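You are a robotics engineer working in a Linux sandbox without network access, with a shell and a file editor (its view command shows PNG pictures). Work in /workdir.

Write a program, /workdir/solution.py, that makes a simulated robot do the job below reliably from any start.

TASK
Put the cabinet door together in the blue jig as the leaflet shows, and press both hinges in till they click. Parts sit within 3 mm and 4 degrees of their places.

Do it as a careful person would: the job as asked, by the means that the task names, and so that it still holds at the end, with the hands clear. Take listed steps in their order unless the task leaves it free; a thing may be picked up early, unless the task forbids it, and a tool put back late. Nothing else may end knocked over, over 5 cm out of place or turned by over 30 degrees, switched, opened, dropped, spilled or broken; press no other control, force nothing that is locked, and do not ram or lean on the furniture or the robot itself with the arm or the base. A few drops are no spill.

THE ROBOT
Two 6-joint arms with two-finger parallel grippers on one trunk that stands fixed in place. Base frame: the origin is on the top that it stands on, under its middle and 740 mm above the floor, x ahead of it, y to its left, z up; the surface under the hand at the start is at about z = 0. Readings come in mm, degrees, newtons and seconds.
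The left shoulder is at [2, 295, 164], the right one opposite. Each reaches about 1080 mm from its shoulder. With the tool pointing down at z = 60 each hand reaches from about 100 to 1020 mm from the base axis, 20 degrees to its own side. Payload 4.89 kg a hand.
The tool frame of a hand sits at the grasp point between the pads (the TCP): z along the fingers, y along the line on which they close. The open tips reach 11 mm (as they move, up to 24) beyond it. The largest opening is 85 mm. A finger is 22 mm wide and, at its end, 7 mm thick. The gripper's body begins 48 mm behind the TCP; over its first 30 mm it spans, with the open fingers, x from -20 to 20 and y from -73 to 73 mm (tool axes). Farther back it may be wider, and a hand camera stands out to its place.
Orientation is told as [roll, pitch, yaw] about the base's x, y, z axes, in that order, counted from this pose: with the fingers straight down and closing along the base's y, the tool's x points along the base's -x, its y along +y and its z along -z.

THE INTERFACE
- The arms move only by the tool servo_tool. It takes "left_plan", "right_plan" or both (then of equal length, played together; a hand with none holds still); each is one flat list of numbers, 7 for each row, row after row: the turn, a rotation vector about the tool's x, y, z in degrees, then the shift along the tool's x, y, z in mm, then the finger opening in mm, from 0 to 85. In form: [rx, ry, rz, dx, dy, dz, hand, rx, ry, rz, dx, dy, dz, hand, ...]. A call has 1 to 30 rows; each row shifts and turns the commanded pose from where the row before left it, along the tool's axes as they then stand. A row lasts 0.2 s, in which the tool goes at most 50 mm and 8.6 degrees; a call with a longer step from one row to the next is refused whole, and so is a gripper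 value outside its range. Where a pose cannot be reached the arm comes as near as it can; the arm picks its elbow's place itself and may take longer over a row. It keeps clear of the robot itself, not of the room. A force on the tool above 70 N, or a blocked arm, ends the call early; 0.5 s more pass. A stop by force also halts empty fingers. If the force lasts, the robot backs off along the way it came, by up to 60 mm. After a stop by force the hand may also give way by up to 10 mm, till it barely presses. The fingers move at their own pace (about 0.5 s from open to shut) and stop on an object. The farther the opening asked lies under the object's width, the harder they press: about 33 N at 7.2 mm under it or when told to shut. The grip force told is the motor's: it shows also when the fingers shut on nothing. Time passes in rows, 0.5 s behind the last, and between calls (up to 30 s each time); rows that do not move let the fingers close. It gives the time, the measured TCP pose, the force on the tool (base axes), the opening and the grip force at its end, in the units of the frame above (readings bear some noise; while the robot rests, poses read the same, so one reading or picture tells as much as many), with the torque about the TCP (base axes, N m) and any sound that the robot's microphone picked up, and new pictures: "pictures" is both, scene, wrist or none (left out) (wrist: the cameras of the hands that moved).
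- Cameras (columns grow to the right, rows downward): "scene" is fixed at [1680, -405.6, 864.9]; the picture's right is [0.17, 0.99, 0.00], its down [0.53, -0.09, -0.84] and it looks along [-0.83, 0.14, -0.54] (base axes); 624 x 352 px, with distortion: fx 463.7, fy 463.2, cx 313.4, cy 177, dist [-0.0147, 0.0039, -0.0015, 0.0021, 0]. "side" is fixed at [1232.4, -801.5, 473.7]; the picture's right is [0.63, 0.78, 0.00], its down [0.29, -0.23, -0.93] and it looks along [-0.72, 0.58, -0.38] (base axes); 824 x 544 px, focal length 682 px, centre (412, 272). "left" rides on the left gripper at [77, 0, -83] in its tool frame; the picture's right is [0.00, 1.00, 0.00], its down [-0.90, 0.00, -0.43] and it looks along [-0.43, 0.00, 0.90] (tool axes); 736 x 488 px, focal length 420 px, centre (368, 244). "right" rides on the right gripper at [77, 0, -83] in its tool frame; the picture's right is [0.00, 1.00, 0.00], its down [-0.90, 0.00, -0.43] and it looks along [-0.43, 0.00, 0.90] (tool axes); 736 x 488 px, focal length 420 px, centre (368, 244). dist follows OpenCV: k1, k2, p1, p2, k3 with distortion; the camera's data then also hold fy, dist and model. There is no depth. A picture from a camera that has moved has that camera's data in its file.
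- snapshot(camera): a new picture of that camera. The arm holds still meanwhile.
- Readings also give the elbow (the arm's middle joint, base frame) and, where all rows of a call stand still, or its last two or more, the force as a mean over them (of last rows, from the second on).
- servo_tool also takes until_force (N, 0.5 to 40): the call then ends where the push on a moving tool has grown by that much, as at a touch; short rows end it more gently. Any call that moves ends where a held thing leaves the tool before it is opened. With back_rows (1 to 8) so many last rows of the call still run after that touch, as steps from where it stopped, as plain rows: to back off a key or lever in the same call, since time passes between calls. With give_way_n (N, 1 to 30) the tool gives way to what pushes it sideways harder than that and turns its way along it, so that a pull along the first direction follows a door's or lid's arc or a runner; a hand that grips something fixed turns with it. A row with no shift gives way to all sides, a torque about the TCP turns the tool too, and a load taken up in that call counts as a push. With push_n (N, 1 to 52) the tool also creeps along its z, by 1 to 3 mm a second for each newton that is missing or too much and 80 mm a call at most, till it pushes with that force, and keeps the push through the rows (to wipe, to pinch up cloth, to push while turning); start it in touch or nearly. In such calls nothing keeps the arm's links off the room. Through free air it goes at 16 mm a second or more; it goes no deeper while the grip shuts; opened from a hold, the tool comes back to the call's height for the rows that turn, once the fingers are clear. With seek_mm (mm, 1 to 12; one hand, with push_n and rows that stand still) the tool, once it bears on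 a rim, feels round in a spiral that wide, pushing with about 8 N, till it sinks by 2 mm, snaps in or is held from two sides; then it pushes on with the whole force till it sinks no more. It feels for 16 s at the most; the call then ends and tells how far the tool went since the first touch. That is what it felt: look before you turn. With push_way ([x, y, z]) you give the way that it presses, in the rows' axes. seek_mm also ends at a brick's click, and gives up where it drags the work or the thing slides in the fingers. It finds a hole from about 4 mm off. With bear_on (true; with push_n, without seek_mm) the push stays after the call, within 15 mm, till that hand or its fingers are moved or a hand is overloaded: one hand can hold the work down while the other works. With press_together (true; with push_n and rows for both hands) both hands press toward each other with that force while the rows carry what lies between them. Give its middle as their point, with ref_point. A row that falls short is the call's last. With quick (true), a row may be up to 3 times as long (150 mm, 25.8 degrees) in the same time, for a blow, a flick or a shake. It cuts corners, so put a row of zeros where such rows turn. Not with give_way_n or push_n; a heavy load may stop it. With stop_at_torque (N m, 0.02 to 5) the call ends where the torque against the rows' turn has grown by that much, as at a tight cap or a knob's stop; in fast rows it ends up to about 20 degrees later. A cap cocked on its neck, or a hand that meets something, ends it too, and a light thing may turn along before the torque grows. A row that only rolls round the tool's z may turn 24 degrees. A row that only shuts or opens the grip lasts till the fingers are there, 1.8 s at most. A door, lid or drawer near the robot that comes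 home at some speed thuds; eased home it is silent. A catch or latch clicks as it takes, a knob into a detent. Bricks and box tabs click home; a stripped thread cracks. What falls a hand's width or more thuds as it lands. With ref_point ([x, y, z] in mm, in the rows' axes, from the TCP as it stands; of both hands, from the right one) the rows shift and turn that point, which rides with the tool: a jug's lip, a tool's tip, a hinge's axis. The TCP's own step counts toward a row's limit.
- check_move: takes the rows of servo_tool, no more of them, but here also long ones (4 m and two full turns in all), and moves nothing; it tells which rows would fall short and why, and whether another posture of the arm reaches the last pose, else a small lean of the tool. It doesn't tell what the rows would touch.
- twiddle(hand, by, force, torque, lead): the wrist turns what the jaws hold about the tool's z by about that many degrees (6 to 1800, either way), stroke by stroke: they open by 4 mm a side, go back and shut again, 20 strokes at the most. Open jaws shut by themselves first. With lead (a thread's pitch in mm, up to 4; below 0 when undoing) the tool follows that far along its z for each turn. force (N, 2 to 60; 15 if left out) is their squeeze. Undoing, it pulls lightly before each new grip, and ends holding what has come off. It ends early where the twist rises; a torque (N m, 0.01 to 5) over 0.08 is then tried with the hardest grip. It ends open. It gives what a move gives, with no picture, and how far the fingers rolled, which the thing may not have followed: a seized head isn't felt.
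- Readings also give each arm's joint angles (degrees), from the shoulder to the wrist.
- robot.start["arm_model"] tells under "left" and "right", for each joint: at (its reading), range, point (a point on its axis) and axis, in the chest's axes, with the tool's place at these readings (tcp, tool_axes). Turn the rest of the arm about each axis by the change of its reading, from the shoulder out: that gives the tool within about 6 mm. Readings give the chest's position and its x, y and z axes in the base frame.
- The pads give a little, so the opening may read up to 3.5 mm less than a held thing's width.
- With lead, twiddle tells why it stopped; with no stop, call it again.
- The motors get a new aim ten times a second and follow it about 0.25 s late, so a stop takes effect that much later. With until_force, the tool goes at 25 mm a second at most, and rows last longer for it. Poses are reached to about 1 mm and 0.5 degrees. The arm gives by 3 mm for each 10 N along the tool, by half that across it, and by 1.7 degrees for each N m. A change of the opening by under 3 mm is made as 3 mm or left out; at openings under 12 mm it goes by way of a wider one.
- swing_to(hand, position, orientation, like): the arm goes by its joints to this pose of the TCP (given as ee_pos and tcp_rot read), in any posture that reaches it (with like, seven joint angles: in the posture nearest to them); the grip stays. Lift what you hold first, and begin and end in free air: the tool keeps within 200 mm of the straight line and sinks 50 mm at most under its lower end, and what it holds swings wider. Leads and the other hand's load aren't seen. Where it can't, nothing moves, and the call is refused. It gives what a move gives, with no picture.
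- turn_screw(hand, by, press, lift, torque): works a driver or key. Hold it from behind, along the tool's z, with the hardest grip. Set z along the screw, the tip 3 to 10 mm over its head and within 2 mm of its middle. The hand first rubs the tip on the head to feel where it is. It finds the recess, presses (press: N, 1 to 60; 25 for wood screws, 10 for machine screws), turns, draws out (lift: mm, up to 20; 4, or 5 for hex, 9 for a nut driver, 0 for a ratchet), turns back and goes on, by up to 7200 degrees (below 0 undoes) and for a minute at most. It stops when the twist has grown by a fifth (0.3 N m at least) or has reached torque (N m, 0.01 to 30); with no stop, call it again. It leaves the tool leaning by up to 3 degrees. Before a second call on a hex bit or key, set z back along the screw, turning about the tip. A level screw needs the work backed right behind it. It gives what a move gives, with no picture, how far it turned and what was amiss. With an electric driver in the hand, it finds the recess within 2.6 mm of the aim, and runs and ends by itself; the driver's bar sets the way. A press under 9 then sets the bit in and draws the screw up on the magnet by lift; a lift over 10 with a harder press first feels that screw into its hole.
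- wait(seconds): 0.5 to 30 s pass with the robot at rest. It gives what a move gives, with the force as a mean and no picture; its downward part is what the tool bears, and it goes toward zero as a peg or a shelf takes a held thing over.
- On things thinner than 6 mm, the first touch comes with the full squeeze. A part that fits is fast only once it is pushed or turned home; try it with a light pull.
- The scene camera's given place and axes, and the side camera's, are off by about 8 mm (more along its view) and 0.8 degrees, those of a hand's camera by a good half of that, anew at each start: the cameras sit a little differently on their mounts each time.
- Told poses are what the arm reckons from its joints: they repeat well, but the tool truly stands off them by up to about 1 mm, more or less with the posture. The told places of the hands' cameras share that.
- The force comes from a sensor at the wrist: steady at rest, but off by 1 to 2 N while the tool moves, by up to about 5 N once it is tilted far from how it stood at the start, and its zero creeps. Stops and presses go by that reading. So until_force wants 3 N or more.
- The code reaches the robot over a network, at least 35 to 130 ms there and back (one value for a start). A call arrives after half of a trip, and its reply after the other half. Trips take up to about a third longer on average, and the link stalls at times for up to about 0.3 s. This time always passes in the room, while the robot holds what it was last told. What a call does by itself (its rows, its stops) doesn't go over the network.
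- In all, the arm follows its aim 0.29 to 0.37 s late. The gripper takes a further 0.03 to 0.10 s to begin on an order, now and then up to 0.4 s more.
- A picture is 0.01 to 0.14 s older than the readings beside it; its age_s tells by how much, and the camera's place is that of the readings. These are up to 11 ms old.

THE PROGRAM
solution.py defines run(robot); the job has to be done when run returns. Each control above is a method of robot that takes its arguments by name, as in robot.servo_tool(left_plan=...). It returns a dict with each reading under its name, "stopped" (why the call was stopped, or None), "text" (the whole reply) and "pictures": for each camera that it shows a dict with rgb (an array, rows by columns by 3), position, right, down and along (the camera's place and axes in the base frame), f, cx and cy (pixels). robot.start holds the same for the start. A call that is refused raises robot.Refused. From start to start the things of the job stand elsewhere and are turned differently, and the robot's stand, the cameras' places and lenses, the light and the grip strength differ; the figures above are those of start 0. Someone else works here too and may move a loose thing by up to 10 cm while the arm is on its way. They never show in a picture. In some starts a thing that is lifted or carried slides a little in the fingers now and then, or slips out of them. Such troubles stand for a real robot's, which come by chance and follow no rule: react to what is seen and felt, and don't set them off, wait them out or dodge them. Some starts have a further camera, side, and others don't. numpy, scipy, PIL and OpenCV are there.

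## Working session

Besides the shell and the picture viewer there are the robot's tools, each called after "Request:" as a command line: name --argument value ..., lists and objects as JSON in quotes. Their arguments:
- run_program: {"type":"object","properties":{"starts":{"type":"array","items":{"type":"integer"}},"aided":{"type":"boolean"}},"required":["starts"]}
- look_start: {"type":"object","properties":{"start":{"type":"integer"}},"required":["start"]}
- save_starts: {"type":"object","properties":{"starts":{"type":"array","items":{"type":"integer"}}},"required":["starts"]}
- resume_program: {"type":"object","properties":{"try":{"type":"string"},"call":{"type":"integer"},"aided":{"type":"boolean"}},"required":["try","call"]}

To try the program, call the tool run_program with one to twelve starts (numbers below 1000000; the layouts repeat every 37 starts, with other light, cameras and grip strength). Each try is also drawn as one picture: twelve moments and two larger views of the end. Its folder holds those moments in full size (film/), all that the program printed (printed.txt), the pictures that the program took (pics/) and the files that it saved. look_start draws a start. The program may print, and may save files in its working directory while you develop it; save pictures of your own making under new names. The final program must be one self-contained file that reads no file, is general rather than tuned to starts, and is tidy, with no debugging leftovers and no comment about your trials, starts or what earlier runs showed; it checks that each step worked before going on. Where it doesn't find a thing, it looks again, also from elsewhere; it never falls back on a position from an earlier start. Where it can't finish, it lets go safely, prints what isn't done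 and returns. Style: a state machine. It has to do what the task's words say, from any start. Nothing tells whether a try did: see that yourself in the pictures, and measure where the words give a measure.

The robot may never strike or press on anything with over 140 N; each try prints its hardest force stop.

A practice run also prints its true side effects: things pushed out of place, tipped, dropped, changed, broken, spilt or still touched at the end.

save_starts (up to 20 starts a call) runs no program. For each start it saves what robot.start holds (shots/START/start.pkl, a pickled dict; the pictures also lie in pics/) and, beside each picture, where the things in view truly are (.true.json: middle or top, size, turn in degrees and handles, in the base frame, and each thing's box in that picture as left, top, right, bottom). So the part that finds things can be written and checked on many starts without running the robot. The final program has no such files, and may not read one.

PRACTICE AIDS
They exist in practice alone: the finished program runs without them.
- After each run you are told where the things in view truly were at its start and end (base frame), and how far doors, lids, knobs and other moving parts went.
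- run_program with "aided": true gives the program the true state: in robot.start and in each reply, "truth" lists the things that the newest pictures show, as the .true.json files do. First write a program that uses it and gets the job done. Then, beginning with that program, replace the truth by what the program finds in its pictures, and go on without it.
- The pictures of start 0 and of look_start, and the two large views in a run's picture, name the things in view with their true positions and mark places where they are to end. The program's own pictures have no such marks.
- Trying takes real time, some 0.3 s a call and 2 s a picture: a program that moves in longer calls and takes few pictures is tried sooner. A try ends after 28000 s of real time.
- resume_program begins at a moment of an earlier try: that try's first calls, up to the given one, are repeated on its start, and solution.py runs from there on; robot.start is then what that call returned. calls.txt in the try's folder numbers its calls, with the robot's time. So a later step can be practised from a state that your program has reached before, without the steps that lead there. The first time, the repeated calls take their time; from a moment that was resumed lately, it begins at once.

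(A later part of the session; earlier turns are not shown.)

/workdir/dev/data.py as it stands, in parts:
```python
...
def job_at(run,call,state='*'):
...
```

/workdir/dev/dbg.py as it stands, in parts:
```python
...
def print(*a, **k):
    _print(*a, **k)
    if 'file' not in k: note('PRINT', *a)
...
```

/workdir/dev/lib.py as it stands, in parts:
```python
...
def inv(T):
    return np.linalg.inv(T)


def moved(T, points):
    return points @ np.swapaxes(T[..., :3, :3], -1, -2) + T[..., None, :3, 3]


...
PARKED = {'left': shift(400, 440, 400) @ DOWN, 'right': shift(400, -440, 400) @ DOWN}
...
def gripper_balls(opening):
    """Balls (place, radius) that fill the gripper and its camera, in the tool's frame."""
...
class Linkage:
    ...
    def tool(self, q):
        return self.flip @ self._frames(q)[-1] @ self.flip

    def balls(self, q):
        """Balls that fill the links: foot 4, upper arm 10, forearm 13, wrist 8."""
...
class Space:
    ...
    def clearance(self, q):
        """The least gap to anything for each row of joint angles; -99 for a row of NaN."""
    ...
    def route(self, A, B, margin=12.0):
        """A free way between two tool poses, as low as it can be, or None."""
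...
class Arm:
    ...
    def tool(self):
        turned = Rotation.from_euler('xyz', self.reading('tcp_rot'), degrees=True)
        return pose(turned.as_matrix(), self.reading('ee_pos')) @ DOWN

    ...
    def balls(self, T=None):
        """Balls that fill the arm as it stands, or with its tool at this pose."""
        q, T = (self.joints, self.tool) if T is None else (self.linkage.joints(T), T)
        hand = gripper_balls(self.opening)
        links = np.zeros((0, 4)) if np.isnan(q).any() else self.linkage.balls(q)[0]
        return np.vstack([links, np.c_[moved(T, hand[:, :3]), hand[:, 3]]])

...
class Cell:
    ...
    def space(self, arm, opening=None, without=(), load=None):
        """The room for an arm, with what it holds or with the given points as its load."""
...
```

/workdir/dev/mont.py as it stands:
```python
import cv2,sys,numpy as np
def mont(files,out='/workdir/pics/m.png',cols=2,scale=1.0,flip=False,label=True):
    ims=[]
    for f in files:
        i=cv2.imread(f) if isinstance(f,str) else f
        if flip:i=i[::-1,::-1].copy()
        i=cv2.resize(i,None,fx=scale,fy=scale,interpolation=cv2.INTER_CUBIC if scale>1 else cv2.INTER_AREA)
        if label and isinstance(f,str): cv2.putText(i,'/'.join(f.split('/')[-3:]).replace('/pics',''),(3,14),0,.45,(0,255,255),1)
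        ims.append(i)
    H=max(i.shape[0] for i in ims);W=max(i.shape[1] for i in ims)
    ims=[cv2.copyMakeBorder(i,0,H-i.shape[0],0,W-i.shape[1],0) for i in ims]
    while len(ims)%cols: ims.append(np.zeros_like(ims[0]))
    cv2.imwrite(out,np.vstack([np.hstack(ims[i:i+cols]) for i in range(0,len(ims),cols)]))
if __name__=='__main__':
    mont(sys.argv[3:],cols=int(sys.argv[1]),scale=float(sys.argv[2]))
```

```bash
cd /workdir && grep -v hardest runs/026_start16/log.txt | grep -v -E "^(lead|thread|jitter|hop)" | cut -c1-200 | head -150
```

```text
STATE survey 0.00 0
kit [ 499.03 -223.61    1.67   -0.04    0.04  135.06] 0.80 [array([ 2.51, -0.83, -1.89, -0.08, -0.02,  0.52]), array([-1.31,  1.97,  5.66, -0.31, -0.56,  0.21])]
bores [ -15.15 -208.58  142.39  -34.45]
   panel [295.   40.   73.8] x [ 1. -0.  0.] up [0. 0. 1.] sup 0.94 942 cover 0
   plain stile [ -0.  -58.   40.6] x [ 1.  0. -0.] up [-0.  0.  1.] sup 0.96 3193 cover 0
   bored stile [  -0.  -124.5   40.8] x [ 1.  0. -0.] up [-0.  0.  1.] sup 0.95 1556 cover 0
   rail [-257.5  -84.8   36.3] x [ 0.99  0.16 -0.01] up [-0.01 -1.    0.01] sup 0.96 1643 cover 0
   rail [-154.1   -3.1   73.6] x [-1.    0.03  0.  ] up [0.   0.21 0.98] sup 0.92 1740 cover 0
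   hinge [ 235.  -109.5   26.7] x [-0.  1.  0.] up [0.   0.01 1.  ] sup 0.92 1800 cover 0
   hinge [301.5  98.5  28. ] x [ 0.95  0.02 -0.3 ] up [-0.3  -0.    0.95] sup 0.86 1006 cover 0
STATE choose 52.40 22
choose plain stile [0.] [ 0.  40.  52.5]
STATE locate 52.40 22
   plain stile [  0.4 -57.8  38.6] x [ 1.  0. -0.] up [-0. -0.  1.] sup 0.96 1054 cover 0.99
STATE plan 95.80 27
plan right line_up 4.30 43.00 [-0.    0.   29.79] [ 0.  0. -1.] [-1.  0. -0.] [ 0.  40.  52.5 -0.   0.   0. ] [0. 0. 0.]
STATE take 95.80 27
there plain stile 1.00 304.67 1.00 [ 0.   -0.6   2.11  0.24 -0.15 -0.01]
there plain stile 1.00 173.33 1.00 [-0.   -0.9   1.99  0.22  0.06  0.01]
gripped 18.90 [0.2 0.2 0.4] [ 0.22 -0.36  0.04 -0.09  0.2  -0.01]
   # 38 ['stopped in row 9 (right hand): the held thing left the tool; the commanded pose is now the measured one'] {}
PRINT take: the plain stile slipped in the right hand
STATE recover 120.50 38
STATE survey 120.50 38
kit [ 498.93 -223.65    1.55   -0.05    0.08  135.06] 0.82 [array([ 2.47, -0.7 , -1.83, -0.07, -0.02,  0.54]), array([-1.1 ,  2.29,  5.84, -0.27, -0.58,  0.21])]
   panel [295.1  40.   73.9] x [ 1. -0. -0.] up [-0.  0.  1.] sup 0.96 950 cover 0
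   plain stile [  1.3 -86.3  22.1] x [-1.  0.  0.] up [ 0.   -1.    0.01] sup 0.96 836 cover 0
   bored stile [  -0.1 -127.6   40.6] x [ 1.   -0.01 -0.  ] up [-0.  0.  1.] sup 0.97 1317 cover 0
   rail [-257.5  -84.8   36.3] x [ 0.99  0.16 -0.01] up [-0.01 -1.    0.  ] sup 0.95 1780 cover 0
   rail [-154.1   -3.1   73.6] x [-1.    0.03  0.  ] up [0.   0.21 0.98] sup 0.93 1667 cover 0
   hinge [ 235.  -109.6   26.7] x [-0.  1.  0.] up [0.   0.01 1.  ] sup 0.92 1493 cover 0
   hinge [301.6  98.5  28.1] x [ 0.95  0.02 -0.3 ] up [-0.3  -0.01  0.95] sup 0.87 1004 cover 0
STATE choose 187.00 66
choose plain stile [0.] [ 0.  40.  52.5]
STATE locate 187.00 66
   plain stile [  2.5 -86.2  22.2] x [-1.  0.  0.] up [ 0. -1. -0.] sup 0.91 457 cover 1.00
STATE plan 224.50 70
STATE locate 224.50 70
   bored stile [   1.3 -127.2   39.4] x [-1.    0.01  0.  ] up [ 0.   -0.02  1.  ] sup 0.79 455 cover 1.00
STATE plan 240.30 74
plan right lay_down 11.35 43.00 [-0.    0.   24.29] [ 0.  0. -1.] [-1.  0. -0.] [ 96.74 -24.12  40.6   -0.     0.     3.14] [0. 0. 0.]
STATE take 240.30 74
there bored stile 0.99 102.00 1.00 [ 0.    0.2   1.81 -0.02  0.   -0.01]
there bored stile 0.98 56.00 1.00 [-0.    0.19  1.52 -0.02  0.16 -0.  ]
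gripped 18.90 [ 0.  -0.5  2.4] [-0.2   0.19  0.49  0.02 -0.04 -0.01]
STATE carry 263.70 83
STATE lay_down 273.60 85
   # 86 ["stopped in row 15 (right hand): the force on the tool changed by as much as was asked; the commanded pose now lies on the row's line, as far along as the tool got"] {}
laid [-0.11  0.11 -1.33  0.17 -0.11 -0.21] stopped in row 15 (right hand): the force on the tool changed by as much as was asked; the commanded pose now lies on the row's line, as far along as the too
STATE choose 282.50 88
choose plain stile [0.] [ 0.  40.  52.5]
STATE locate 282.50 88
   plain stile [  2.5 -86.6  20.5] x [-1.  0.  0.] up [ 0.   -1.   -0.01] sup 0.95 814 cover 1.00
STATE plan 297.90 94
plan right hand_over 5.86 67.00 [-25.   -22.48   0.  ] [0. 1. 0.] [-1.  0.  0.] [206.89 -59.09 309.24 -25.95  14.27 -80.99] [-8.  0.  0.]
STATE take 297.90 94
there plain stile 0.67 177.00 1.00 [-0.   -1.26  0.58 -0.19  0.09  0.01]
there plain stile 1.00 71.00 1.00 [-0.   -1.31  0.45 -0.1   0.09  0.07]
gripped 0.00 [-0.8  0.4 16.6] [-0.44 -0.35 -7.03 -0.51 -0.02 -0.41]
again the fingers do not close on the plain stile
STATE locate 331.30 105
   plain stile [  2.7 -71.5  20.6] x [-1.    0.03  0.  ] up [ 0.   -1.   -0.01] sup 0.97 795 cover 1.00
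STATE plan 345.80 111
STATE locate 345.80 111
   bored stile [ 96.4 -20.7  39.7] x [-1.   -0.03  0.  ] up [ 0.   -0.01  1.  ] sup 0.89 404 cover 1.00
STATE plan 357.30 115
plan right lay_down 11.82 43.00 [-0.    0.   24.29] [ 0.  0. -1.] [-1.  0. -0.] [ -11.11 -135.43   40.6    -0.     -0.   -178.7 ] [-8.  0.  0.]
STATE take 357.30 115
there bored stile 0.97 169.00 1.00 [-0.01  0.64  1.75  0.47  0.04 -0.04]
there bored stile 1.00 105.00 1.00 [-0.    0.75  1.54  0.58  0.1  -0.03]
gripped 18.90 [-1.3  0.2  2.5] [-0.12  0.63 -0.5   0.16  0.1   0.19]
STATE carry 380.90 124
   # 125 ['stopped in row 10 (right hand): the held thing left the tool; the commanded pose is now the measured one'] {}
PRINT carry: the bored stile slipped in the right hand
STATE recover 383.40 125
STATE survey 383.40 125
kit [ 498.97 -223.65    1.59   -0.04    0.07  135.05] 0.80 [array([ 2.47, -0.7 , -1.83, -0.07, -0.02,  0.54]), array([-1.1 ,  2.29,  5.84, -0.27, -0.58,  0.21])]
   panel [295.   40.1  73.8] x [ 1. -0. -0.] up [-0.  0.  1.] sup 0.95 991 cover 0
   plain stile [  1.1 -70.7  21.8] x [-1.    0.03  0.  ] up [ 0. -1. -0.] sup 0.91 1202 cover 0
   bored stile [ 25.6 -91.5  59.8] x [-1.   -0.02  0.  ] up [ 0. -0.  1.] sup 0.93 1156 cover 0
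   rail [-257.5  -84.8   36.3] x [ 0.99  0.16 -0.01] up [-0.01 -1.    0.  ] sup 0.98 1740 cover 0
   rail [-154.1   -3.1   73.5] x [-1.    0.03  0.  ] up [0.   0.21 0.98] sup 0.93 1844 cover 0
   hinge [ 235.  -109.5   26.8] x [-0.  1.  0.] up [0.   0.01 1.  ] sup 0.92 1535 cover 0
   hinge [301.5  98.5  28.1] x [ 0.95  0.02 -0.3 ] up [-0.3  -0.    0.95] sup 0.86 1016 cover 0
STATE choose 433.80 149
choose bored stile [0.] None
STATE locate 433.80 149
   bored stile [ 25.6 -91.7  57.9] x [-1.   -0.02  0.  ] up [0. 0. 1.] sup 0.82 628 cover 1.00
STATE plan 473.90 153
plan right lay_down 12.03 43.00 [-0.    0.   12.29] [ 0.  0. -1.] [1. 0. 0.] [  27.85 -128.59   40.6     0.      0.     -2.04] [0. 0. 0.]
STATE take 473.90 153
there bored stile 1.00 92.00 1.00 [ 0.    0.64  2.17 -0.12  0.15  0.04]
there bored stile 0.97 46.00 1.00 [-0.    0.58  1.55 -0.11 -0.03  0.03]
gripped 18.90 [0.1 0.4 1.4] [ 0.14 -0.32  0.38 -0.09  0.12 -0.22]
STATE carry 494.60 160
STATE lay_down 506.40 163
   # 164 ["stopped in row 11 (right hand): the force on the tool changed by as much as was asked; the commanded pose now lies on the row's line, as far along as the tool got"] {}
laid [-0.27 -0.43 11.31  0.15 -0.03 -0.22] stopped in row 11 (right hand): the force on the tool changed by as much as was asked; the commanded pose now lies on the row's line, as far along as the too
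STATE choose 514.20 166
choose plain stile [0.] [ 0.  40.  52.5]
STATE locate 514.20 166
   plain stile [  2.6 -71.   21. ] x [-1.    0.03  0.  ] up [ 0. -1.  0.] sup 0.98 326 cover 1.00
STATE plan 526.50 172
plan right hand_over 6.23 67.00 [ 25.   -24.98   0.  ] [0. 1. 0.] [ 1. -0.  0.] [ 294.24  -82.04  288.48   -7.9  -122.78  130.17] [8. 0. 0.]
STATE take 526.50 172
there plain stile 1.00 118.00 1.00 [-0.   -0.55  0.19  0.07 -0.03  0.3 ]
there plain stile 1.00 74.00 1.00 [ 0.   -0.53  0.29  0.04 -0.03  0.3 ]
gripped 0.00 [-1.2 -2.2 11.4] [-0.07 -0.9  -3.79 -0.15  0.16 -0.12]
again the fingers do not close on the plain stile
STATE locate 557.80 181
   plain stile [ -27.3 -121.    62.6] x [ 1.   -0.01 -0.01] up [-0.01 -0.85  0.52] sup 0.95 74 cover 0.99
again the plain stile is not made out
STATE locate 569.50 185
   plain stile [ 18.6 -91.1  32. ] x [ 1.   -0.02 -0.03] up [-0.03  1.    0.02] sup 0.76 139 cover 0.92
again the plain stile is not made out
STATE locate 589.70 192
   plain stile [  54.4 -120.3   77.7] x [ 1.   -0.   -0.02] up [-0.02  1.   -0.06] sup 0.87 139 cover 0.99
again the plain stile is not made out
STATE locate 605.80 199
   plain stile [  86.8 -156.3   82.5] x [ 1.    0.01 -0.02] up [-0.02  0.11 -0.99] sup 0.76 181 cover 0.76
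again the plain stile is not made out
PRINT locate: the plain stile is not made out
STATE recover 624.20 205
STATE survey 624.20 205
kit [ 499.02 -223.71    1.44   -0.05    0.09  135.05] 0.81 [array([ 2.47, -0.7 , -1.83, -0.07, -0.02,  0.54]), array([-1.1 ,  2.29,  5.84, -0.27, -0.58,  0.21])]
   panel [295.   40.1  73.9] x [ 1. -0.  0.] up [0. 0. 1.] sup 0.96 889 cover 0
   plain stile [  0.4 -93.4  22.2] x [ 1.   -0.01 -0.  ] up [-0.    1.    0.01] sup 0.95 873 cover 0
   bored stile [  25.6 -134.6   40.6] x [ 1.   -0.01 -0.  ] up [-0.  0.  1.] sup 0.95 1435 cover 0
   rail [-257.5  -84.8   36.3] x [ 0.99  0.16 -0.01] up [-0.01 -1.    0.  ] sup 0.95 1677 cover 0
   rail [-154.1   -3.1   73.6] x [-1.    0.03  0.  ] up [0.   0.21 0.98] sup 0.91 1745 cover 0
   hinge [ 235.  -109.6   26.9] x [-0.  1. -0.] up [-0.    0.01  1.  ] sup 0.94 1622 cover 0
   hinge [301.5  98.4  28.3] x [ 0.96  0.02 -0.29] up [-0.29 -0.01  0.96] sup 0.87 942 cover 0
STATE choose 685.30 231
choose plain stile [0.] [ 0.  40.  52.5]
STATE locate 685.30 231
   plain stile [ -0.6 -93.2  20.8] x [ 1.   -0.02  0.  ] up [0. 1. 0.] sup 0.94 360 cover 1.00
STATE plan 722.50 235
STATE locate 722.50 235
   bored stile [  25.  -134.9   39. ] x [ 1. -0. -0.] up [-0.   -0.01  1.  ] sup 0.74 601 cover 1.00
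STATE plan 740.60 240
plan right lay_down 11.45 43.00 [25.    0.   29.79] [ 0.  0. -1.] [1. 0. 0.] [ 123.77  -25.38   40.6    -0.      0.   -175.99] [-8.  0.  0.]
STATE take 740.60 240
there bored stile 0.94 165.00 1.00 [ 0.15 -0.08  1.8   0.81 -0.24  0.06]
there bored stile 0.99 109.00 1.00 [ 0.   -0.18  2.05  0.57  0.   -0.01]
gripped 18.90 [ 0.2 -0.2  0.1] [ 0.02  0.27  0.52 -0.15  0.2   0.1 ]
STATE carry 765.80 250
STATE lay_down 779.20 254
   # 255 ["stopped in row 15 (right hand): the force on the tool changed by as much as was asked; the commanded pose now lies on the row's line, as far along as the tool got"] {}
laid [-0.1  -0.16 -1.36 -0.1   0.05 -0.17] stopped in row 15 (right hand): the force on the tool changed by as much as was asked; the commanded pose now lies on the row's line, as far along as the too
STATE choose 787.90 257
```

```bash
cd /workdir && grep -v hardest runs/026_start9/log.txt | cut -c1-260 | sed -n 61,75p; echo; grep -v hardest runs/026_start16/log.txt | grep -v -E "^(lead|thread|jitter|hop|there|   (panel|rail|hinge|bored|plain)|STATE (take|plan|locate|carry))" | cut -c1-170 | sed -n '/787.90 257/,$p'
```

```text
STATE carry 339.00 105
   # 107 ['heard: thud', 'stopped in row 17 (right hand): the held thing left the tool; the commanded pose is now the measured one'] {'heard': 'thud'}
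PRINT carry: the plain stile slipped in the right hand
STATE recover 348.10 107
STATE survey 348.10 107
   # 108 ['heard: thud, thud'] {'heard': 'thud, thud'}
kit [ 532.69 -186.04    0.      0.07   -0.06  134.95] 0.85 [array([ 5.27, -0.63, -5.15, -0.25, -0.21,  0.11]), array([ 3.63, -1.31,  0.64,  0.68,  0.28, -0.04])]
missing ['a plain stile']
missing ['a plain stile']
PRINT survey: not found: a plain stile
STATE recover 550.00 171
STATE survey 550.00 171
kit [ 532.65 -186.08   -0.05    0.08   -0.05  134.96] 0.85 [array([ 5.27, -0.63, -5.15, -0.25, -0.21,  0.11]), array([ 3.63, -1.31,  0.64,  0.68,  0.28, -0.04])]
missing ['a plain stile']
missing ['a plain stile']

STATE choose 787.90 257
choose plain stile [0.] [ 0.  40.  52.5]
plan right hand_over 7.48 67.00 [25.   24.98  0.  ] [-0. -1.  0.] [-1.  0.  0.] [256.78 -86.37 258.12  15.72  29.84 138.  ] [0. 0. 0.]
gripped 57.40 [-0.1  0.2 -0.2] [-0.13  0.38  0.68 -0.2  -0.03  0.23]
STATE hand_over 831.40 270
measured [ 2.94  0.34  0.4  -0.6  -0.11  0.09] sup 0.96 887 kit 0.90 [] []
gripped 18.90 [-3.1 -1.2 -0.1] [-0.19  0.43  0.27 -0.1   0.08  0.19]
STATE line_up 884.50 290
measured [-2.1  -0.89 -4.01 -0.17  2.67 -0.09] sup 0.98 352 kit 0.85 [] []
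gate [ -0.47  -4.04 106.1    0.07   0.19  -0.14]
measured [-0.24 -0.06 -0.48  0.05 -0.02  0.04] sup 0.96 793 kit 0.80 [] []
gate [ -0.27  -1.1  105.41   0.12   0.17  -0.09]
STATE insert 911.20 304
steered [ -0.27  -1.1  105.41   0.12   0.17  -0.09]
STATE release 970.20 339
released [ 0.02 -0.26  0.08  0.14 -0.04  0.05] 0.95
STATE choose 982.60 344
choose rail [5.14 6.23 6.14 5.13] [121.5  40.  134. ]
plan right line_up 3.12 81.00 [  0.   -24.98  10.  ] [0. 1. 0.] [0. 0. 1.] [121.5   39.78 134.     0.     0.    -0.  ] [0. 0. 0.]
gripped 57.40 [1.2 0.5 0.2] [ 0.25 -0.03  0.21 -0.09  0.42 -0.1 ]
STATE line_up 1029.90 361
measured [-0.74 -0.3   1.83  0.72  0.23 -0.74] sup 0.86 372 kit 0.76 [0.92] [132]
gate [-2.77 -2.78 13.13 -0.25  0.17 -0.01]
measured [ 0.    0.63  0.19 -0.12 -0.05  0.16] sup 0.83 557 kit 0.75 [0.82] [156]
gate [-0.92 -0.46 13.46 -0.27  0.14  0.05]
STATE insert 1058.90 374
steered [ 0.05 -0.01 12.42 -0.37  0.12  0.15]
STATE release 1075.70 385
released [ 0.27 -0.13  0.64  0.01  0.12  0.1 ] 0.88
STATE choose 1089.10 392
choose rail [0.] [-121.5   40.   134. ]
plan right line_up 2.52 81.00 [ 0.   16.87 19.74] [ 0.   -0.87 -0.5 ] [ 0.    0.5  -0.87] [-121.5    39.71  134.      0.     -0.    180.  ] [0. 0. 0.]
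gripped 57.40 [0.7 3.  0.2] [-0.08  0.67 -0.1   0.14  0.17 -0.02]
STATE line_up 1127.60 407
weak
measured [ 0.79 -0.12 -5.29  2.03  0.01 -0.58] sup 0.89 325 kit 0.75 [0.97 0.  ] [504   0]
gate [ 1.33 -0.82 12.82  0.08  0.17  0.14]
measured [ 0.65 -1.02  0.39  0.12  0.02 -0.17] sup 0.80 703 kit 0.89 [0.84 0.95] [1045   49]
gate [ 0.21  0.38 13.   -0.04  0.14 -0.03]
STATE insert 1149.70 419
steered [-0.5  -0.26 12.9  -0.04  0.09 -0.02]
STATE release 1165.00 429
released [-0.16 -0.15 -0.18  0.06 -0.08  0.22] 0.79
STATE choose 1179.30 436
choose panel [0.] [  0.  40. 133.]
plan right line_up 4.57 29.60 [-0.   0.  24.4] [ 0.  0. -1.] [-1.  0. -0.] [  0.18  39.84 133.     0.     0.    -0.09] [0. 0. 0.]
gripped 5.90 [1.1 0.5 0.1] [ 0.41 -0.22  0.6   0.01  0.27  0.09]
STATE line_up 1219.40 450
measured [-0.62  0.13  0.75 -0.18 -0.03  0.28] sup 0.95 141 kit 0.94 [0.93 0.9  1.  ] [281 446   4]
gate [  0.04   0.08 130.57  -0.12   0.04  -0.14]
measured [ 0.53 -0.03  0.19  0.14  0.1  -0.29] sup 0.91 300 kit 0.92 [0.85 0.87 0.87] [595 745 224]
gate [  0.51   0.18 130.36   0.02   0.13   0.09]
STATE insert 1241.50 462
steered [ -0.27   0.2  130.89   0.22   1.53   0.08]
STATE release 1309.50 502
released [ 0.01 -0.04 -0.07 -0.05  0.17 -0.21] 0.87
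STATE choose 1321.40 508
choose bored stile [0.] [  0.   40.  215.5]
plan left hand_over 5.24 43.00 [-62.14   0.    33.03] [ 0.5   0.   -0.87] [-0.87  0.   -0.5 ] [ 135.73  -42.64  301.63  -21.92   35.51 -149.41] [0. 0. 0.]
gripped 18.90 [-1.9  0.9  0.8] [-1.26 -0.07  0.05  0.12  0.18 -0.01]
STATE hand_over 1383.70 527
weak
measured [ 0.23 -0.31 -2.68 -0.17  3.15  0.11] sup 0.96 782 kit 0.96 [0.66 0.92 0.88 0.95] [ 22  70 525  48]
gripped 19.20 [ 0.7  3.1 -0.4] [ 0.3  -0.25  0.25  0.19  0.02 -0.09]
STATE line_up 1447.00 551
measured [-1.33  0.29  0.11  0.28  0.38 -0.07] sup 0.94 430 kit 0.92 [0.92 0.83 0.85 0.94] [198 235 135  31]
gate [-0.32 -1.33 11.83 -0.08  0.04 -0.36]
measured [ 0.27 -0.35  0.14 -0.06  0.04  0.19] sup 0.95 710 kit 0.91 [0.91 0.87 0.77 0.  ] [396 377 305   0]
gate [ 0.29 -0.43 12.57 -0.14  0.08 -0.17]
STATE insert 1473.30 565
steered [-0.42  0.02 12.57 -0.14  0.08  0.03]
STATE release 1490.20 576
released [ 0.57 -0.19  0.55  0.02 -0.   -0.01] 0.93
STATE choose 1502.30 582
choose hinge [-2.85 -2.43 -3.16 -2.09] [ 85.   30.5 221.5]
plan right line_up 2.65 39.80 [20.69  0.   29.06] [ 0.26  0.   -0.97] [0.97 0.   0.26] [ 85.56  30.03 222.05  69.24 -69.33  69.23] [0. 0. 0.]
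gripped 15.90 [ 1.6  1.4 -1. ] [-0.35  0.24 -0.88 -0.2   0.01  0.27]
STATE line_up 1545.90 599
measured [ 1.06  0.29  0.65  0.02 -0.4  -0.28] sup 0.81 188 kit 0.76 [0.81 0.   0.88 0.   0.93] [ 51   0 168   0 341]
gate [  0.57 -14.61   0.39   0.1   -0.19  -0.22]
measured [ 0.33  0.16 -0.4   0.69  0.    0.2 ] sup 0.88 370 kit 0.84 [0.92 0.95 0.76 0.   0.85] [229 117 370   0 384]
gate [  0.05 -14.75   0.69   0.43  -0.04  -0.21]
STATE insert 1576.10 613
steered [ -0.17 -15.07  -0.18  -0.37   0.11   0.21]
STATE release 1596.10 626
released [ 0.29 -2.38 -0.47  0.35 -0.12 -0.01] 0.89
STATE choose 1606.80 631
STATE press 1606.80 631
   # 633 ['heard: thud'] {'heard': 'thud'}
squeeze 24.10 0.1 [-0.1  0.   0.1] 0
squeeze 20.00 0.1 [ 0.3 -0.4  0.1] 0
squeeze 18.90 33.3 [ 0.2 -0.1  0.6] 0
squeeze 18.90 33.4 [ 0.5 -0.2  0.6] 0
again the hinge does not click
STATE press 1638.60 645
squeeze 24.40 0.1 [-0.3 -0.3  0. ] 0
squeeze 19.60 0.1 [ 0.  -0.1 -0.3] 0
squeeze 18.90 33.8 [ 0.2 -0.3  0.1] 0
squeeze 18.90 34.1 [0.4 0.1 0.5] 0
again the hinge does not click
STATE press 1676.40 662
squeeze 24.40 0.0 [-0.1  0.1  0. ] 0
squeeze 19.60 0.0 [-0.4 -0.4  0. ] 0
squeeze 18.90 34.1 [-0.2  0.2  0. ] 0
squeeze 18.90 33.5 [-0.1  0.   0.3] 0
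again the hinge does not click
STATE press 1711.40 677
squeeze 23.70 0.0 [-0.1  0.  -0.3] 0
squeeze 19.60 0.2 [-0.6  0.3 -0.1] 0
squeeze 18.90 33.3 [-0.6  0.4 -0.6] 0
squeeze 18.90 33.6 [-0.3  0.5 -0.3] 0
again the hinge does not click
STATE press 1749.30 694
squeeze 24.40 0.1 [ 0.  -0.3 -0.2] 0
squeeze 19.60 0.3 [-0.1 -0.3 -0.1] 0
squeeze 18.90 33.6 [0.2 0.  0. ] 0
squeeze 18.90 33.4 [ 0.3 -0.4  0.1] 0
again the hinge does not click
PRINT press: the hinge does not click
STATE recover 1784.40 709
STATE survey 1789.50 711
kit [ 499.05 -223.56    1.62   -0.04    0.09  135.06] 0.88 [array([ 2.47, -0.7 , -1.83, -0.07, -0.02,  0.54]), array([-1.1 ,  2.29,  5.84, -0.27, -0.58,  0.21])]
missing ['a hinge']
STATE choose 1933.70 766
choose hinge [-4.89  4.58  4.54 -4.32] [ 85.   30.5 221.5]
plan right line_up 2.36 39.80 [20.69  0.   29.06] [ 0.26  0.   -0.97] [0.97 0.   0.26] [ 85.75  29.65 221.84  69.34 -69.34  69.22] [0. 0. 0.]
gripped 15.90 [ 0.2  0.8 -0.9] [ 0.42  0.05 -0.05  0.33 -0.22 -0.04]
STATE line_up 1990.20 780
measured [ 0.75  0.44  0.46 -0.2  -0.12  0.24] sup 0.89 232 kit 0.67 [0.93 0.71 0.85 0.   0.94] [195   9 167   0 443]
gate [  0.04 -14.09   0.64  -0.17   0.3   -0.03]
measured [ 0.1   0.11 -0.16  0.31 -0.01 -0.15] sup 0.86 383 kit 0.79 [0.94 0.   0.84 0.   0.91] [267   0 202   0 444]
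gate [ -0.05 -14.12   0.42  -0.17   0.5    0.02]
STATE insert 2025.70 795
steered [  0.16 -16.29   0.05   0.04  -0.32   0.01]
STATE release 2053.60 813
released [-0.75 -1.71 -0.75  0.06 -0.07 -0.26] 0.91
STATE choose 2066.30 819
STATE press 2066.30 819
squeeze 24.10 0.1 [ 0.  -0.3 -0. ] 0
squeeze 20.00 0.1 [ 0.4 -0.3 -0.2] 0
squeeze 18.90 34.2 [ 0.7 -0.3  0.3] 0
squeeze 18.90 33.9 [ 0.3 -0.6  0.3] 0
again the hinge does not click
STATE press 2098.30 833
squeeze 23.70 0.0 [-0.2  0.4 -0.5] 0
squeeze 19.60 0.0 [-0.1  0.  -0.6] 0
squeeze 18.90 33.4 [-0.6  0.2 -0.5] 0
squeeze 18.90 33.9 [-0.4 -0.4 -0.4] 0
again the hinge does not click
STATE press 2134.40 849
squeeze 23.70 0.4 [-0.2  0.1 -0.2] 0
squeeze 19.60 0.4 [-0.4  0.  -0.2] 0
squeeze 19.20 33.9 [-0.2 -0.3 -0.2] 0
squeeze 19.20 33.7 [-0.3 -0.3 -0.1] 0
again the hinge does not click
STATE press 2168.80 864
squeeze 24.40 0.1 [0.2 0.  0.1] 0
squeeze 20.40 0.0 [-0.2 -0.2  0. ] 0
squeeze 18.90 33.8 [-0.5  0.   0.2] 0
squeeze 18.90 33.6 [-0.1 -0.2 -0.1] 0
again the hinge does not click
STATE press 2205.00 880
squeeze 24.40 0.0 [0.  0.  0.1] 0
squeeze 20.40 0.1 [-0.3 -0.1 -0.5] 0
squeeze 18.90 34.0 [0.1 0.1 0.2] 0
squeeze 18.90 33.8 [-0.4  0.  -0. ] 0
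again the hinge does not click
PRINT press: the hinge does not click
STATE recover 2243.90 897
STATE survey 2249.00 899
kit [ 498.99 -223.62    1.5    -0.04    0.09  135.05] 0.87 [array([ 2.47, -0.7 , -1.83, -0.07, -0.02,  0.54]), array([-1.1 ,  2.29,  5.84, -0.27, -0.58,  0.21])]
missing ['a hinge']
missing ['a hinge']
PRINT survey: not found: a hinge
STATE recover 2501.50 973
STATE survey 2501.50 973
kit [ 499.09 -223.64    1.58   -0.04    0.1   135.05] 0.89 [array([ 2.47, -0.7 , -1.83, -0.07, -0.02,  0.54]), array([-1.1 ,  2.29,  5.84, -0.27, -0.58,  0.21])]
missing ['a hinge']
missing ['a hinge']
PRINT survey: not found: a hinge
PRINT Not done: a hinge is not in its place.
PRINT Not done: a hinge is not in its place.
```

View /workdir/runs/026_start9/film.png

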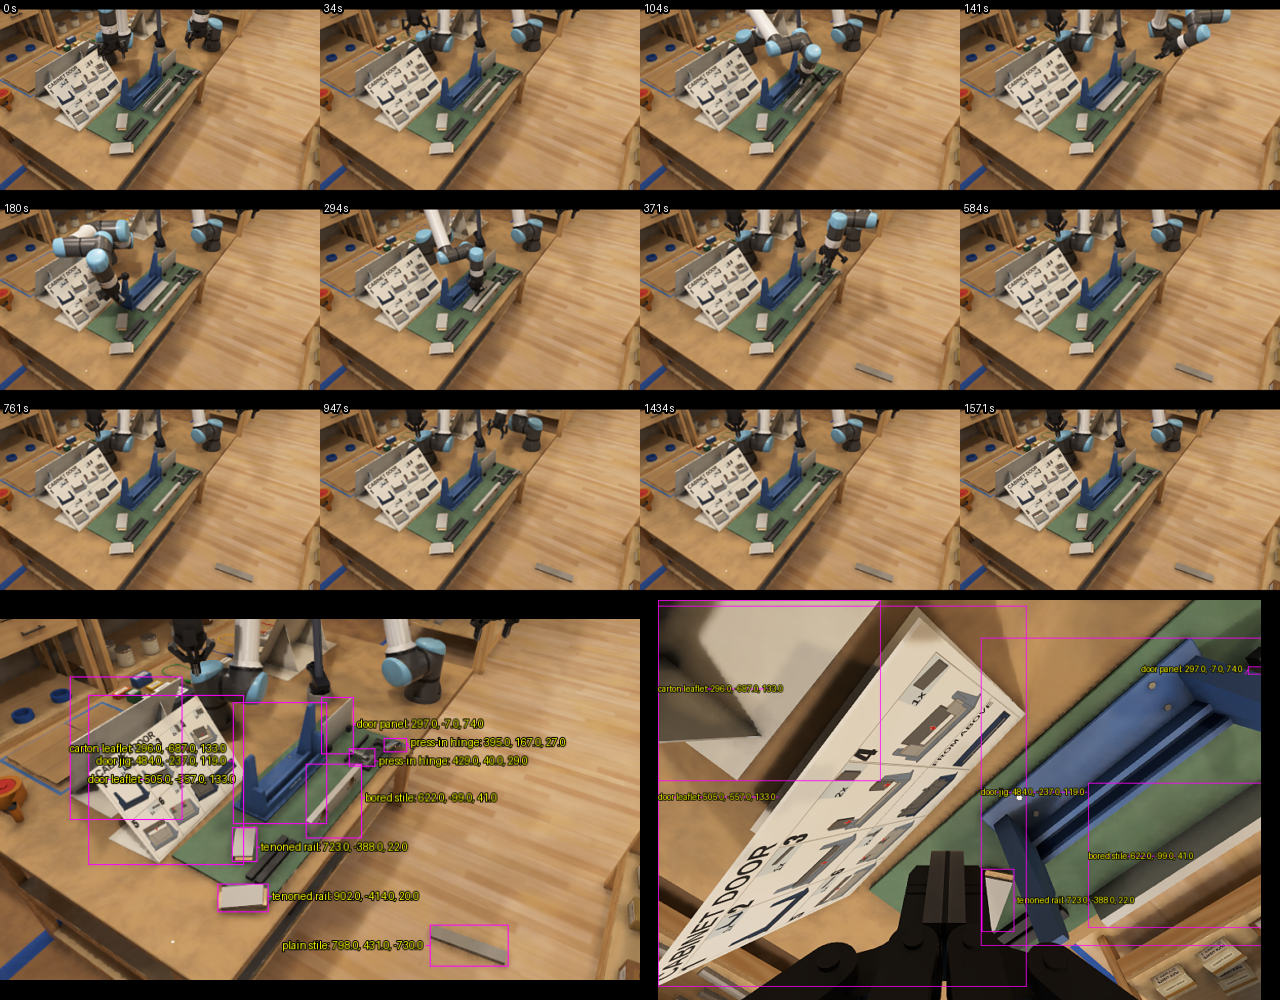

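```bash
cd /workdir && grep -v hardest runs/026_start16/log.txt | cut -c1-170 | sed -n '/STATE insert 1576/,/^squeeze/p;/STATE insert 2025/,/^squeeze/p'; sed -n '620,640p' runs/026_start16/calls.txt | cut -c1-200; ls runs/026_start16/*released.jpg
```

```text
STATE insert 1576.10 613
steered [ -0.17 -15.07  -0.18  -0.37   0.11   0.21]
lead [  0.12 -13.52   0.02  -0.37   0.11   0.21] [ 0.64 -0.78 -0.2 ] [-0.   -0.04  0.09] -0.02
lead [  0.56 -12.32  -0.18  -0.37   0.08   0.31] [ 0.71 -0.43 -0.7 ] [ 0.08 -0.08  0.1 ] -0.05
lead [  0.54 -10.97   0.72  -0.37   0.11   0.21] [ 0.28 -0.71 -1.  ] [ 0.07 -0.04  0.04] -0.03
lead [ 0.62 -9.63  0.12 -0.37  0.11  0.21] [ 0.71 -0.42 -0.1 ] [-0.01 -0.06  0.08] -0.04
lead [ 0.6  -8.36 -0.08 -0.37  0.14  0.22] [ 0.28 -0.85 -0.6 ] [ 0.05 -0.05  0.13] -0.04
lead [ 0.34 -6.24 -0.19 -0.37  0.11  0.21] [ 0.35 -0.78 -0.7 ] [ 0.07 -0.06  0.02] -0.04
lead [ 0.42 -4.75  0.21 -0.37  0.08  0.21] [ 0.5 -0.5 -0.9] [ 0.09 -0.08  0.04] -0.06
lead [ 0.55 -3.76  0.01 -0.37  0.11  0.21] [ 0.71 -0.71 -0.3 ] [-0.01 -0.07  0.1 ] -0.05
lead [ 0.98 -2.49  0.01 -0.37  0.11  0.21] [ 0.42 -0.57 -0.2 ] [-0.01 -0.08  0.1 ] -0.06
lead [ 0.89 -2.04 -0.36 -0.47  0.13  0.42] [-0.22 -4.31  0.1 ] [-0.   -0.04  0.14] -0.05
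STATE release 1596.10 626
released [ 0.29 -2.38 -0.47  0.35 -0.12 -0.01] 0.89
STATE choose 1606.80 631
STATE press 1606.80 631
   # 633 ['heard: thud'] {'heard': 'thud'}
squeeze 24.10 0.1 [-0.1  0.   0.1] 0
STATE insert 2025.70 795
steered [  0.16 -16.29   0.05   0.04  -0.32   0.01]
lead [ -0.19 -13.81  -0.15   0.04  -0.32   0.01] [-0.5  -0.35  0.3 ] [-0.08  0.01 -0.05] -0.01
lead [  0.23 -12.97  -0.25   0.04  -0.32   0.01] [-0.71 -0.71  0.4 ] [-0.09  0.01 -0.05] -0.02
lead [  0.38 -11.27  -0.35   0.04  -0.32   0.01] [-0.5  -0.21  0.6 ] [-0.12  0.04 -0.05] 0.02
lead [ 0.44 -9.78  0.15  0.04 -0.29  0.02] [-0.5  -0.49 -0.1 ] [-0.08  0.03 -0.  ] 0.01
lead [-0.47 -8.3   0.25  0.04 -0.32  0.01] [-0.71 -0.85  0.2 ] [-0.08  0.01 -0.06] -0.02
lead [-0.11 -7.1  -0.25  0.04 -0.32  0.01] [-0.28 -0.42  0.4 ] [-0.07  0.   -0.02] -0.01
lead [ 0.1  -5.75 -0.36  0.04 -0.32  0.01] [-0.5  -0.64  0.6 ] [-0.1   0.01 -0.04] -0.00
lead [ 0.3  -4.27 -0.56  0.04 -0.29  0.02] [-0.99 -0.85  0.3 ] [-0.03  0.01 -0.06] -0.02
lead [ 0.03 -2.29  0.04  0.04 -0.32  0.01] [-0.99 -0.56  0.5 ] [-0.13  0.02 -0.11] -0.01
lead [-0.25 -1.58  0.04  0.04 -0.32  0.01] [-0.5  -0.78  0.8 ] [-0.17  0.   -0.04] -0.02
lead [ 0.17 -1.1  -0.5  -0.16 -0.32  0.01] [-0.29 -4.38  1.  ] [-0.16 -0.01 -0.08] -0.02
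STATE release 2053.60 813
released [-0.75 -1.71 -0.75  0.06 -0.07 -0.26] 0.91
STATE choose 2066.30 819
STATE press 2066.30 819
squeeze 24.10 0.1 [ 0.  -0.3 -0. ] 0
620 1586.8 s servo_tool
621 1588.4 s servo_tool
622 1589.9 s servo_tool
623 1591.5 s servo_tool
624 1593.1 s servo_tool
625 1594.6 s servo_tool
626 1596.1 s servo_tool
627 1598.3 s servo_tool
628 1601.6 s servo_tool
629 1601.8 s snapshot
630 1601.9 s snapshot
631 1606.8 s servo_tool
632 1608.3 s servo_tool
633 1613.9 s servo_tool
634 1618.8 s servo_tool
635 1620.6 s servo_tool
636 1622.4 s servo_tool
637 1623.9 s servo_tool
638 1625.4 s servo_tool
639 1627.0 s servo_tool
640 1628.7 s servo_tool
runs/026_start16/d25_released.jpg
runs/026_start16/d29_released.jpg
runs/026_start16/d33_released.jpg
runs/026_start16/d38_released.jpg
runs/026_start16/d45_released.jpg
runs/026_start16/d49_released.jpg
runs/026_start16/d55_released.jpg
```

```bash
cd /workdir && grep -v hardest runs/026_start13/log.txt | grep -v -E "^(lead|thread|jitter|hop|there)" | cut -c1-250 | tail -42 | head -30; tail -22 runs/026_start13/calls.txt | cut -c1-200
```

```text
STATE insert 871.50 362
steered [ 0.6   0.13 13.36  0.19 -0.12  0.07]
STATE release 891.80 375
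released [ 1.37 -0.12  0.64  0.03  0.11 -0.03] 0.97
STATE choose 904.20 381
choose hinge [ 5.41 -2.12 -2.89  5.51] [ 85.   30.5 221.5]
STATE locate 904.20 381
   hinge [382.1 -77.2  23.9] x [-0.85  0.52  0.05] up [ 0.05 -0.04  1.  ] sup 0.86 574 cover 0.91
STATE plan 914.40 385
plan right line_up 3.10 39.80 [27.    0.   29.89] [ 0.  0. -1.] [1. 0. 0.] [ 86.43  29.87 221.97  69.32 -69.24  69.15] [0. 0. 0.]
STATE take 914.40 385
gripped 16.00 [-1.   0.9  0.6] [-0.24  0.45 -0.47 -0.02 -0.11 -0.01]
STATE carry 932.50 393
STATE line_up 937.50 394
measured [ 0.37  0.02  0.96 -0.67  0.04  0.1 ] sup 0.82 234 kit 0.75 [0.91 0.86 0.82 0.   0.96] [210 157 201   0 490]
gate [ -0.92 -16.25   1.35  -0.15   0.08   0.08]
measured [ 0.13 -0.01  0.19  0.05  0.07  0.08] sup 0.83 496 kit 0.81 [0.93 0.66 0.83 0.   0.94] [392  65 329   0 526]
gate [ -0.24 -15.61   1.37  -0.15   0.06   0.19]
STATE insert 962.30 406
steered [  0.11 -16.52   0.27  -0.15   0.06   0.19]
STATE release 982.60 419
released [-1.32 -2.38 -0.7   0.12 -0.24 -0.16] 0.79
   # 424 ['left hand out of reach, approached as far as the arm can: row 1 (row 1: the arm would meet the other arm; short by 4.0 mm and 1.0 degrees)'] {'left hand out of reach, approached as far as the arm can': 'row 1 (row 1: the arm would meet the
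PRINT release: the left arm did not get through: left hand out of reach, approached as far as the arm can
STATE recover 989.70 424
   # 425 ['left hand out of reach, approached as far as the arm can: row 1 (row 1: the arm would meet the other arm; short by 5.0 mm and 2.0 degrees)'] {'left hand out of reach, approached as far as the arm can': 'row 1 (row 1: the arm would meet the
PRINT recover: the left arm did not get through: left hand out of reach, approached as far as the arm can
STATE recover 990.70 425
   # 426 ['left hand out of reach, approached as far as the arm can: row 1 (row 1: the arm would meet the other arm; short by 5.0 mm and 2.0 degrees)'] {'left hand out of reach, approached as far as the arm can': 'row 1 (row 1: the arm would meet the
PRINT recover: the left arm did not get through: left hand out of reach, approached as far as the arm can
411 970.1 s servo_tool
412 971.7 s servo_tool
413 973.2 s servo_tool
414 974.8 s servo_tool
415 976.4 s servo_tool
416 977.9 s servo_tool
417 979.5 s servo_tool
418 981.0 s servo_tool
419 982.6 s servo_tool
420 984.3 s servo_tool
421 987.7 s servo_tool
422 987.8 s snapshot
423 988.0 s snapshot
424 989.7 s servo_tool
425 990.7 s servo_tool
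426 991.7 s servo_tool
427 992.7 s servo_tool
428 993.7 s servo_tool
429 994.7 s servo_tool
430 995.7 s servo_tool
431 1000.1 s servo_tool
432 1001.9 s servo_tool
```

View /workdir/runs/026_start16/d49_released.jpg

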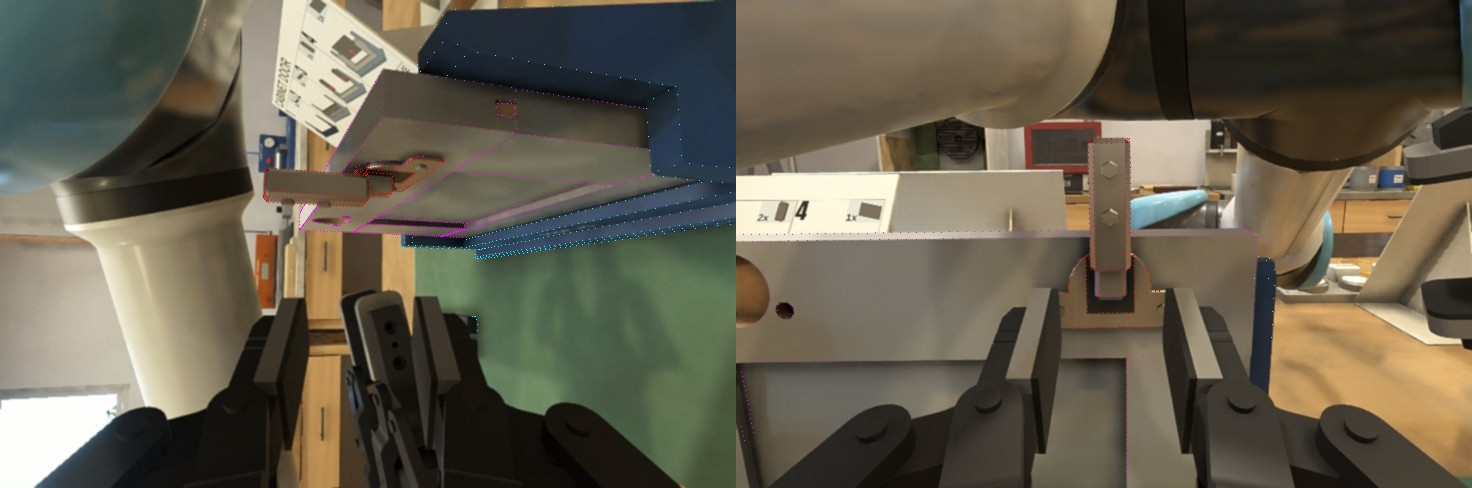

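```bash
cd /workdir/dev; export OMP_NUM_THREADS=1; cat > t16.py <<'E'
from data import *
j=job_at('026_start13',424,'recover');c=j.cell
L,R=c.arms['left'],c.arms['right']
K=inv(c.kit.pose)
for a in (L,R): print(a.hand,(K@a.tool)[:3,3],(K@a.tool)[:3,2],(K@a.tool)[:3,0],a.joints,c.space(a).clearance(a.joints))
A,B=L.balls(),R.balls()
D=cdist(A[:,:3],B[:,:3])-A[:,3:]-B[:,3]
for k in np.argsort(D.ravel())[:6]:
    i,m=np.unravel_index(k,D.shape);print(i,m,D[i,m].round(1),A[i],B[m])
print(len(A))
w=c.space(L).route(L.tool,PARKED['left'])
for q in w[:12]:
    A=L.linkage.balls(q)[0];T=L.linkage.tool(q)[0];H=gripper_balls(85);A=np.vstack([A,np.c_[moved(T,H[:,:3]),H[:,3]]])
    D=cdist(A[:,:3],B[:,:3])-A[:,3:]-B[:,3];print(q,D.min().round(1),np.unravel_index(D.argmin(),D.shape))
E
python t16.py; grep -h "would meet" ../runs/0*/log.txt | cut -c1-140 | sort | uniq | head -20; grep -l "would meet" ../runs/0*/log.txt
```

```text
left [197.27  19.97 248.87] [-0.91  0.09 -0.4 ] [-0.4  -0.39  0.83] [  46.58    6.83  140.68  213.72   86.37 -156.09] [27.89]
right [ 87.34 -59.15 247.47] [-0.01  1.    0.  ] [ 0. -0.  1.] [ 32.31  55.88  42.07   7.94 103.2    0.1 ] [41.9]
118 11 28.2 [249.03 -72.78 304.55   8.5 ] [ 277.12 -104.96  402.37   70.  ]
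119 11 28.7 [243.3  -65.8  308.52   8.5 ] [ 277.12 -104.96  402.37   70.  ]
117 11 28.7 [254.77 -79.75 300.58   8.5 ] [ 277.12 -104.96  402.37   70.  ]
38 11 28.9 [300.25   7.5  358.65  24.  ] [ 277.12 -104.96  402.37   70.  ]
120 11 30.0 [237.56 -58.83 312.5    8.5 ] [ 277.12 -104.96  402.37   70.  ]
117 9 35.5 [254.77 -79.75 300.58   8.5 ] [ 231.05 -148.29  360.3    50.  ]
123
[  46.58    6.83  140.68  213.72   86.37 -156.09] 28.2 (np.int64(118), np.int64(11))
[  45.89    6.69  140.69  212.75   86.43 -156.06] 29.8 (np.int64(119), np.int64(11))
[  45.19    6.54  140.69  211.78   86.49 -156.03] 31.5 (np.int64(119), np.int64(11))
[  44.49    6.4   140.69  210.81   86.55 -156.  ] 33.6 (np.int64(120), np.int64(11))
[  43.79    6.26  140.7   209.85   86.61 -155.97] 35.8 (np.int64(120), np.int64(11))
[  43.1     6.11  140.7   208.88   86.67 -155.95] 38.5 (np.int64(120), np.int64(11))
[  42.4     5.97  140.7   207.91   86.73 -155.92] 41.5 (np.int64(120), np.int64(11))
[  41.7     5.83  140.71  206.94   86.79 -155.89] 45.0 (np.int64(120), np.int64(11))
[  41.      5.69  140.71  205.97   86.85 -155.86] 48.8 (np.int64(120), np.int64(11))
[  40.31    5.54  140.71  205.01   86.91 -155.83] 53.0 (np.int64(120), np.int64(11))
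[  39.61    5.4   140.72  204.04   86.97 -155.81] 52.5 (np.int64(51), np.int64(111))
[  38.91    5.26  140.72  203.07   87.03 -155.78] 52.6 (np.int64(51), np.int64(112))
   # 25 ["left hand out of reach, approached as far as the arm can: row 14 (row 14: the arm would meet the robot's body; short by 6.0 mm and
   # 424 ['left hand out of reach, approached as far as the arm can: row 1 (row 1: the arm would meet the other arm; short by 4.0 mm and 1.0
   # 425 ['left hand out of reach, approached as far as the arm can: row 1 (row 1: the arm would meet the other arm; short by 5.0 mm and 2.0
   # 426 ['left hand out of reach, approached as far as the arm can: row 1 (row 1: the arm would meet the other arm; short by 5.0 mm and 2.0
   # 427 ['left hand out of reach, approached as far as the arm can: row 1 (row 1: the arm would meet the other arm; short by 5.0 mm and 2.0
   # 428 ['left hand out of reach, approached as far as the arm can: row 1 (row 1: the arm would meet the other arm; short by 5.0 mm and 2.0
   # 429 ['left hand out of reach, approached as far as the arm can: row 1 (row 1: the arm would meet the other arm; short by 5.0 mm and 2.0
   # 430 ['left hand out of reach, approached as far as the arm can: row 1 (row 1: the arm would meet the other arm; short by 5.0 mm and 2.0
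../runs/024_start14/log.txt
../runs/026_start13/log.txt
```

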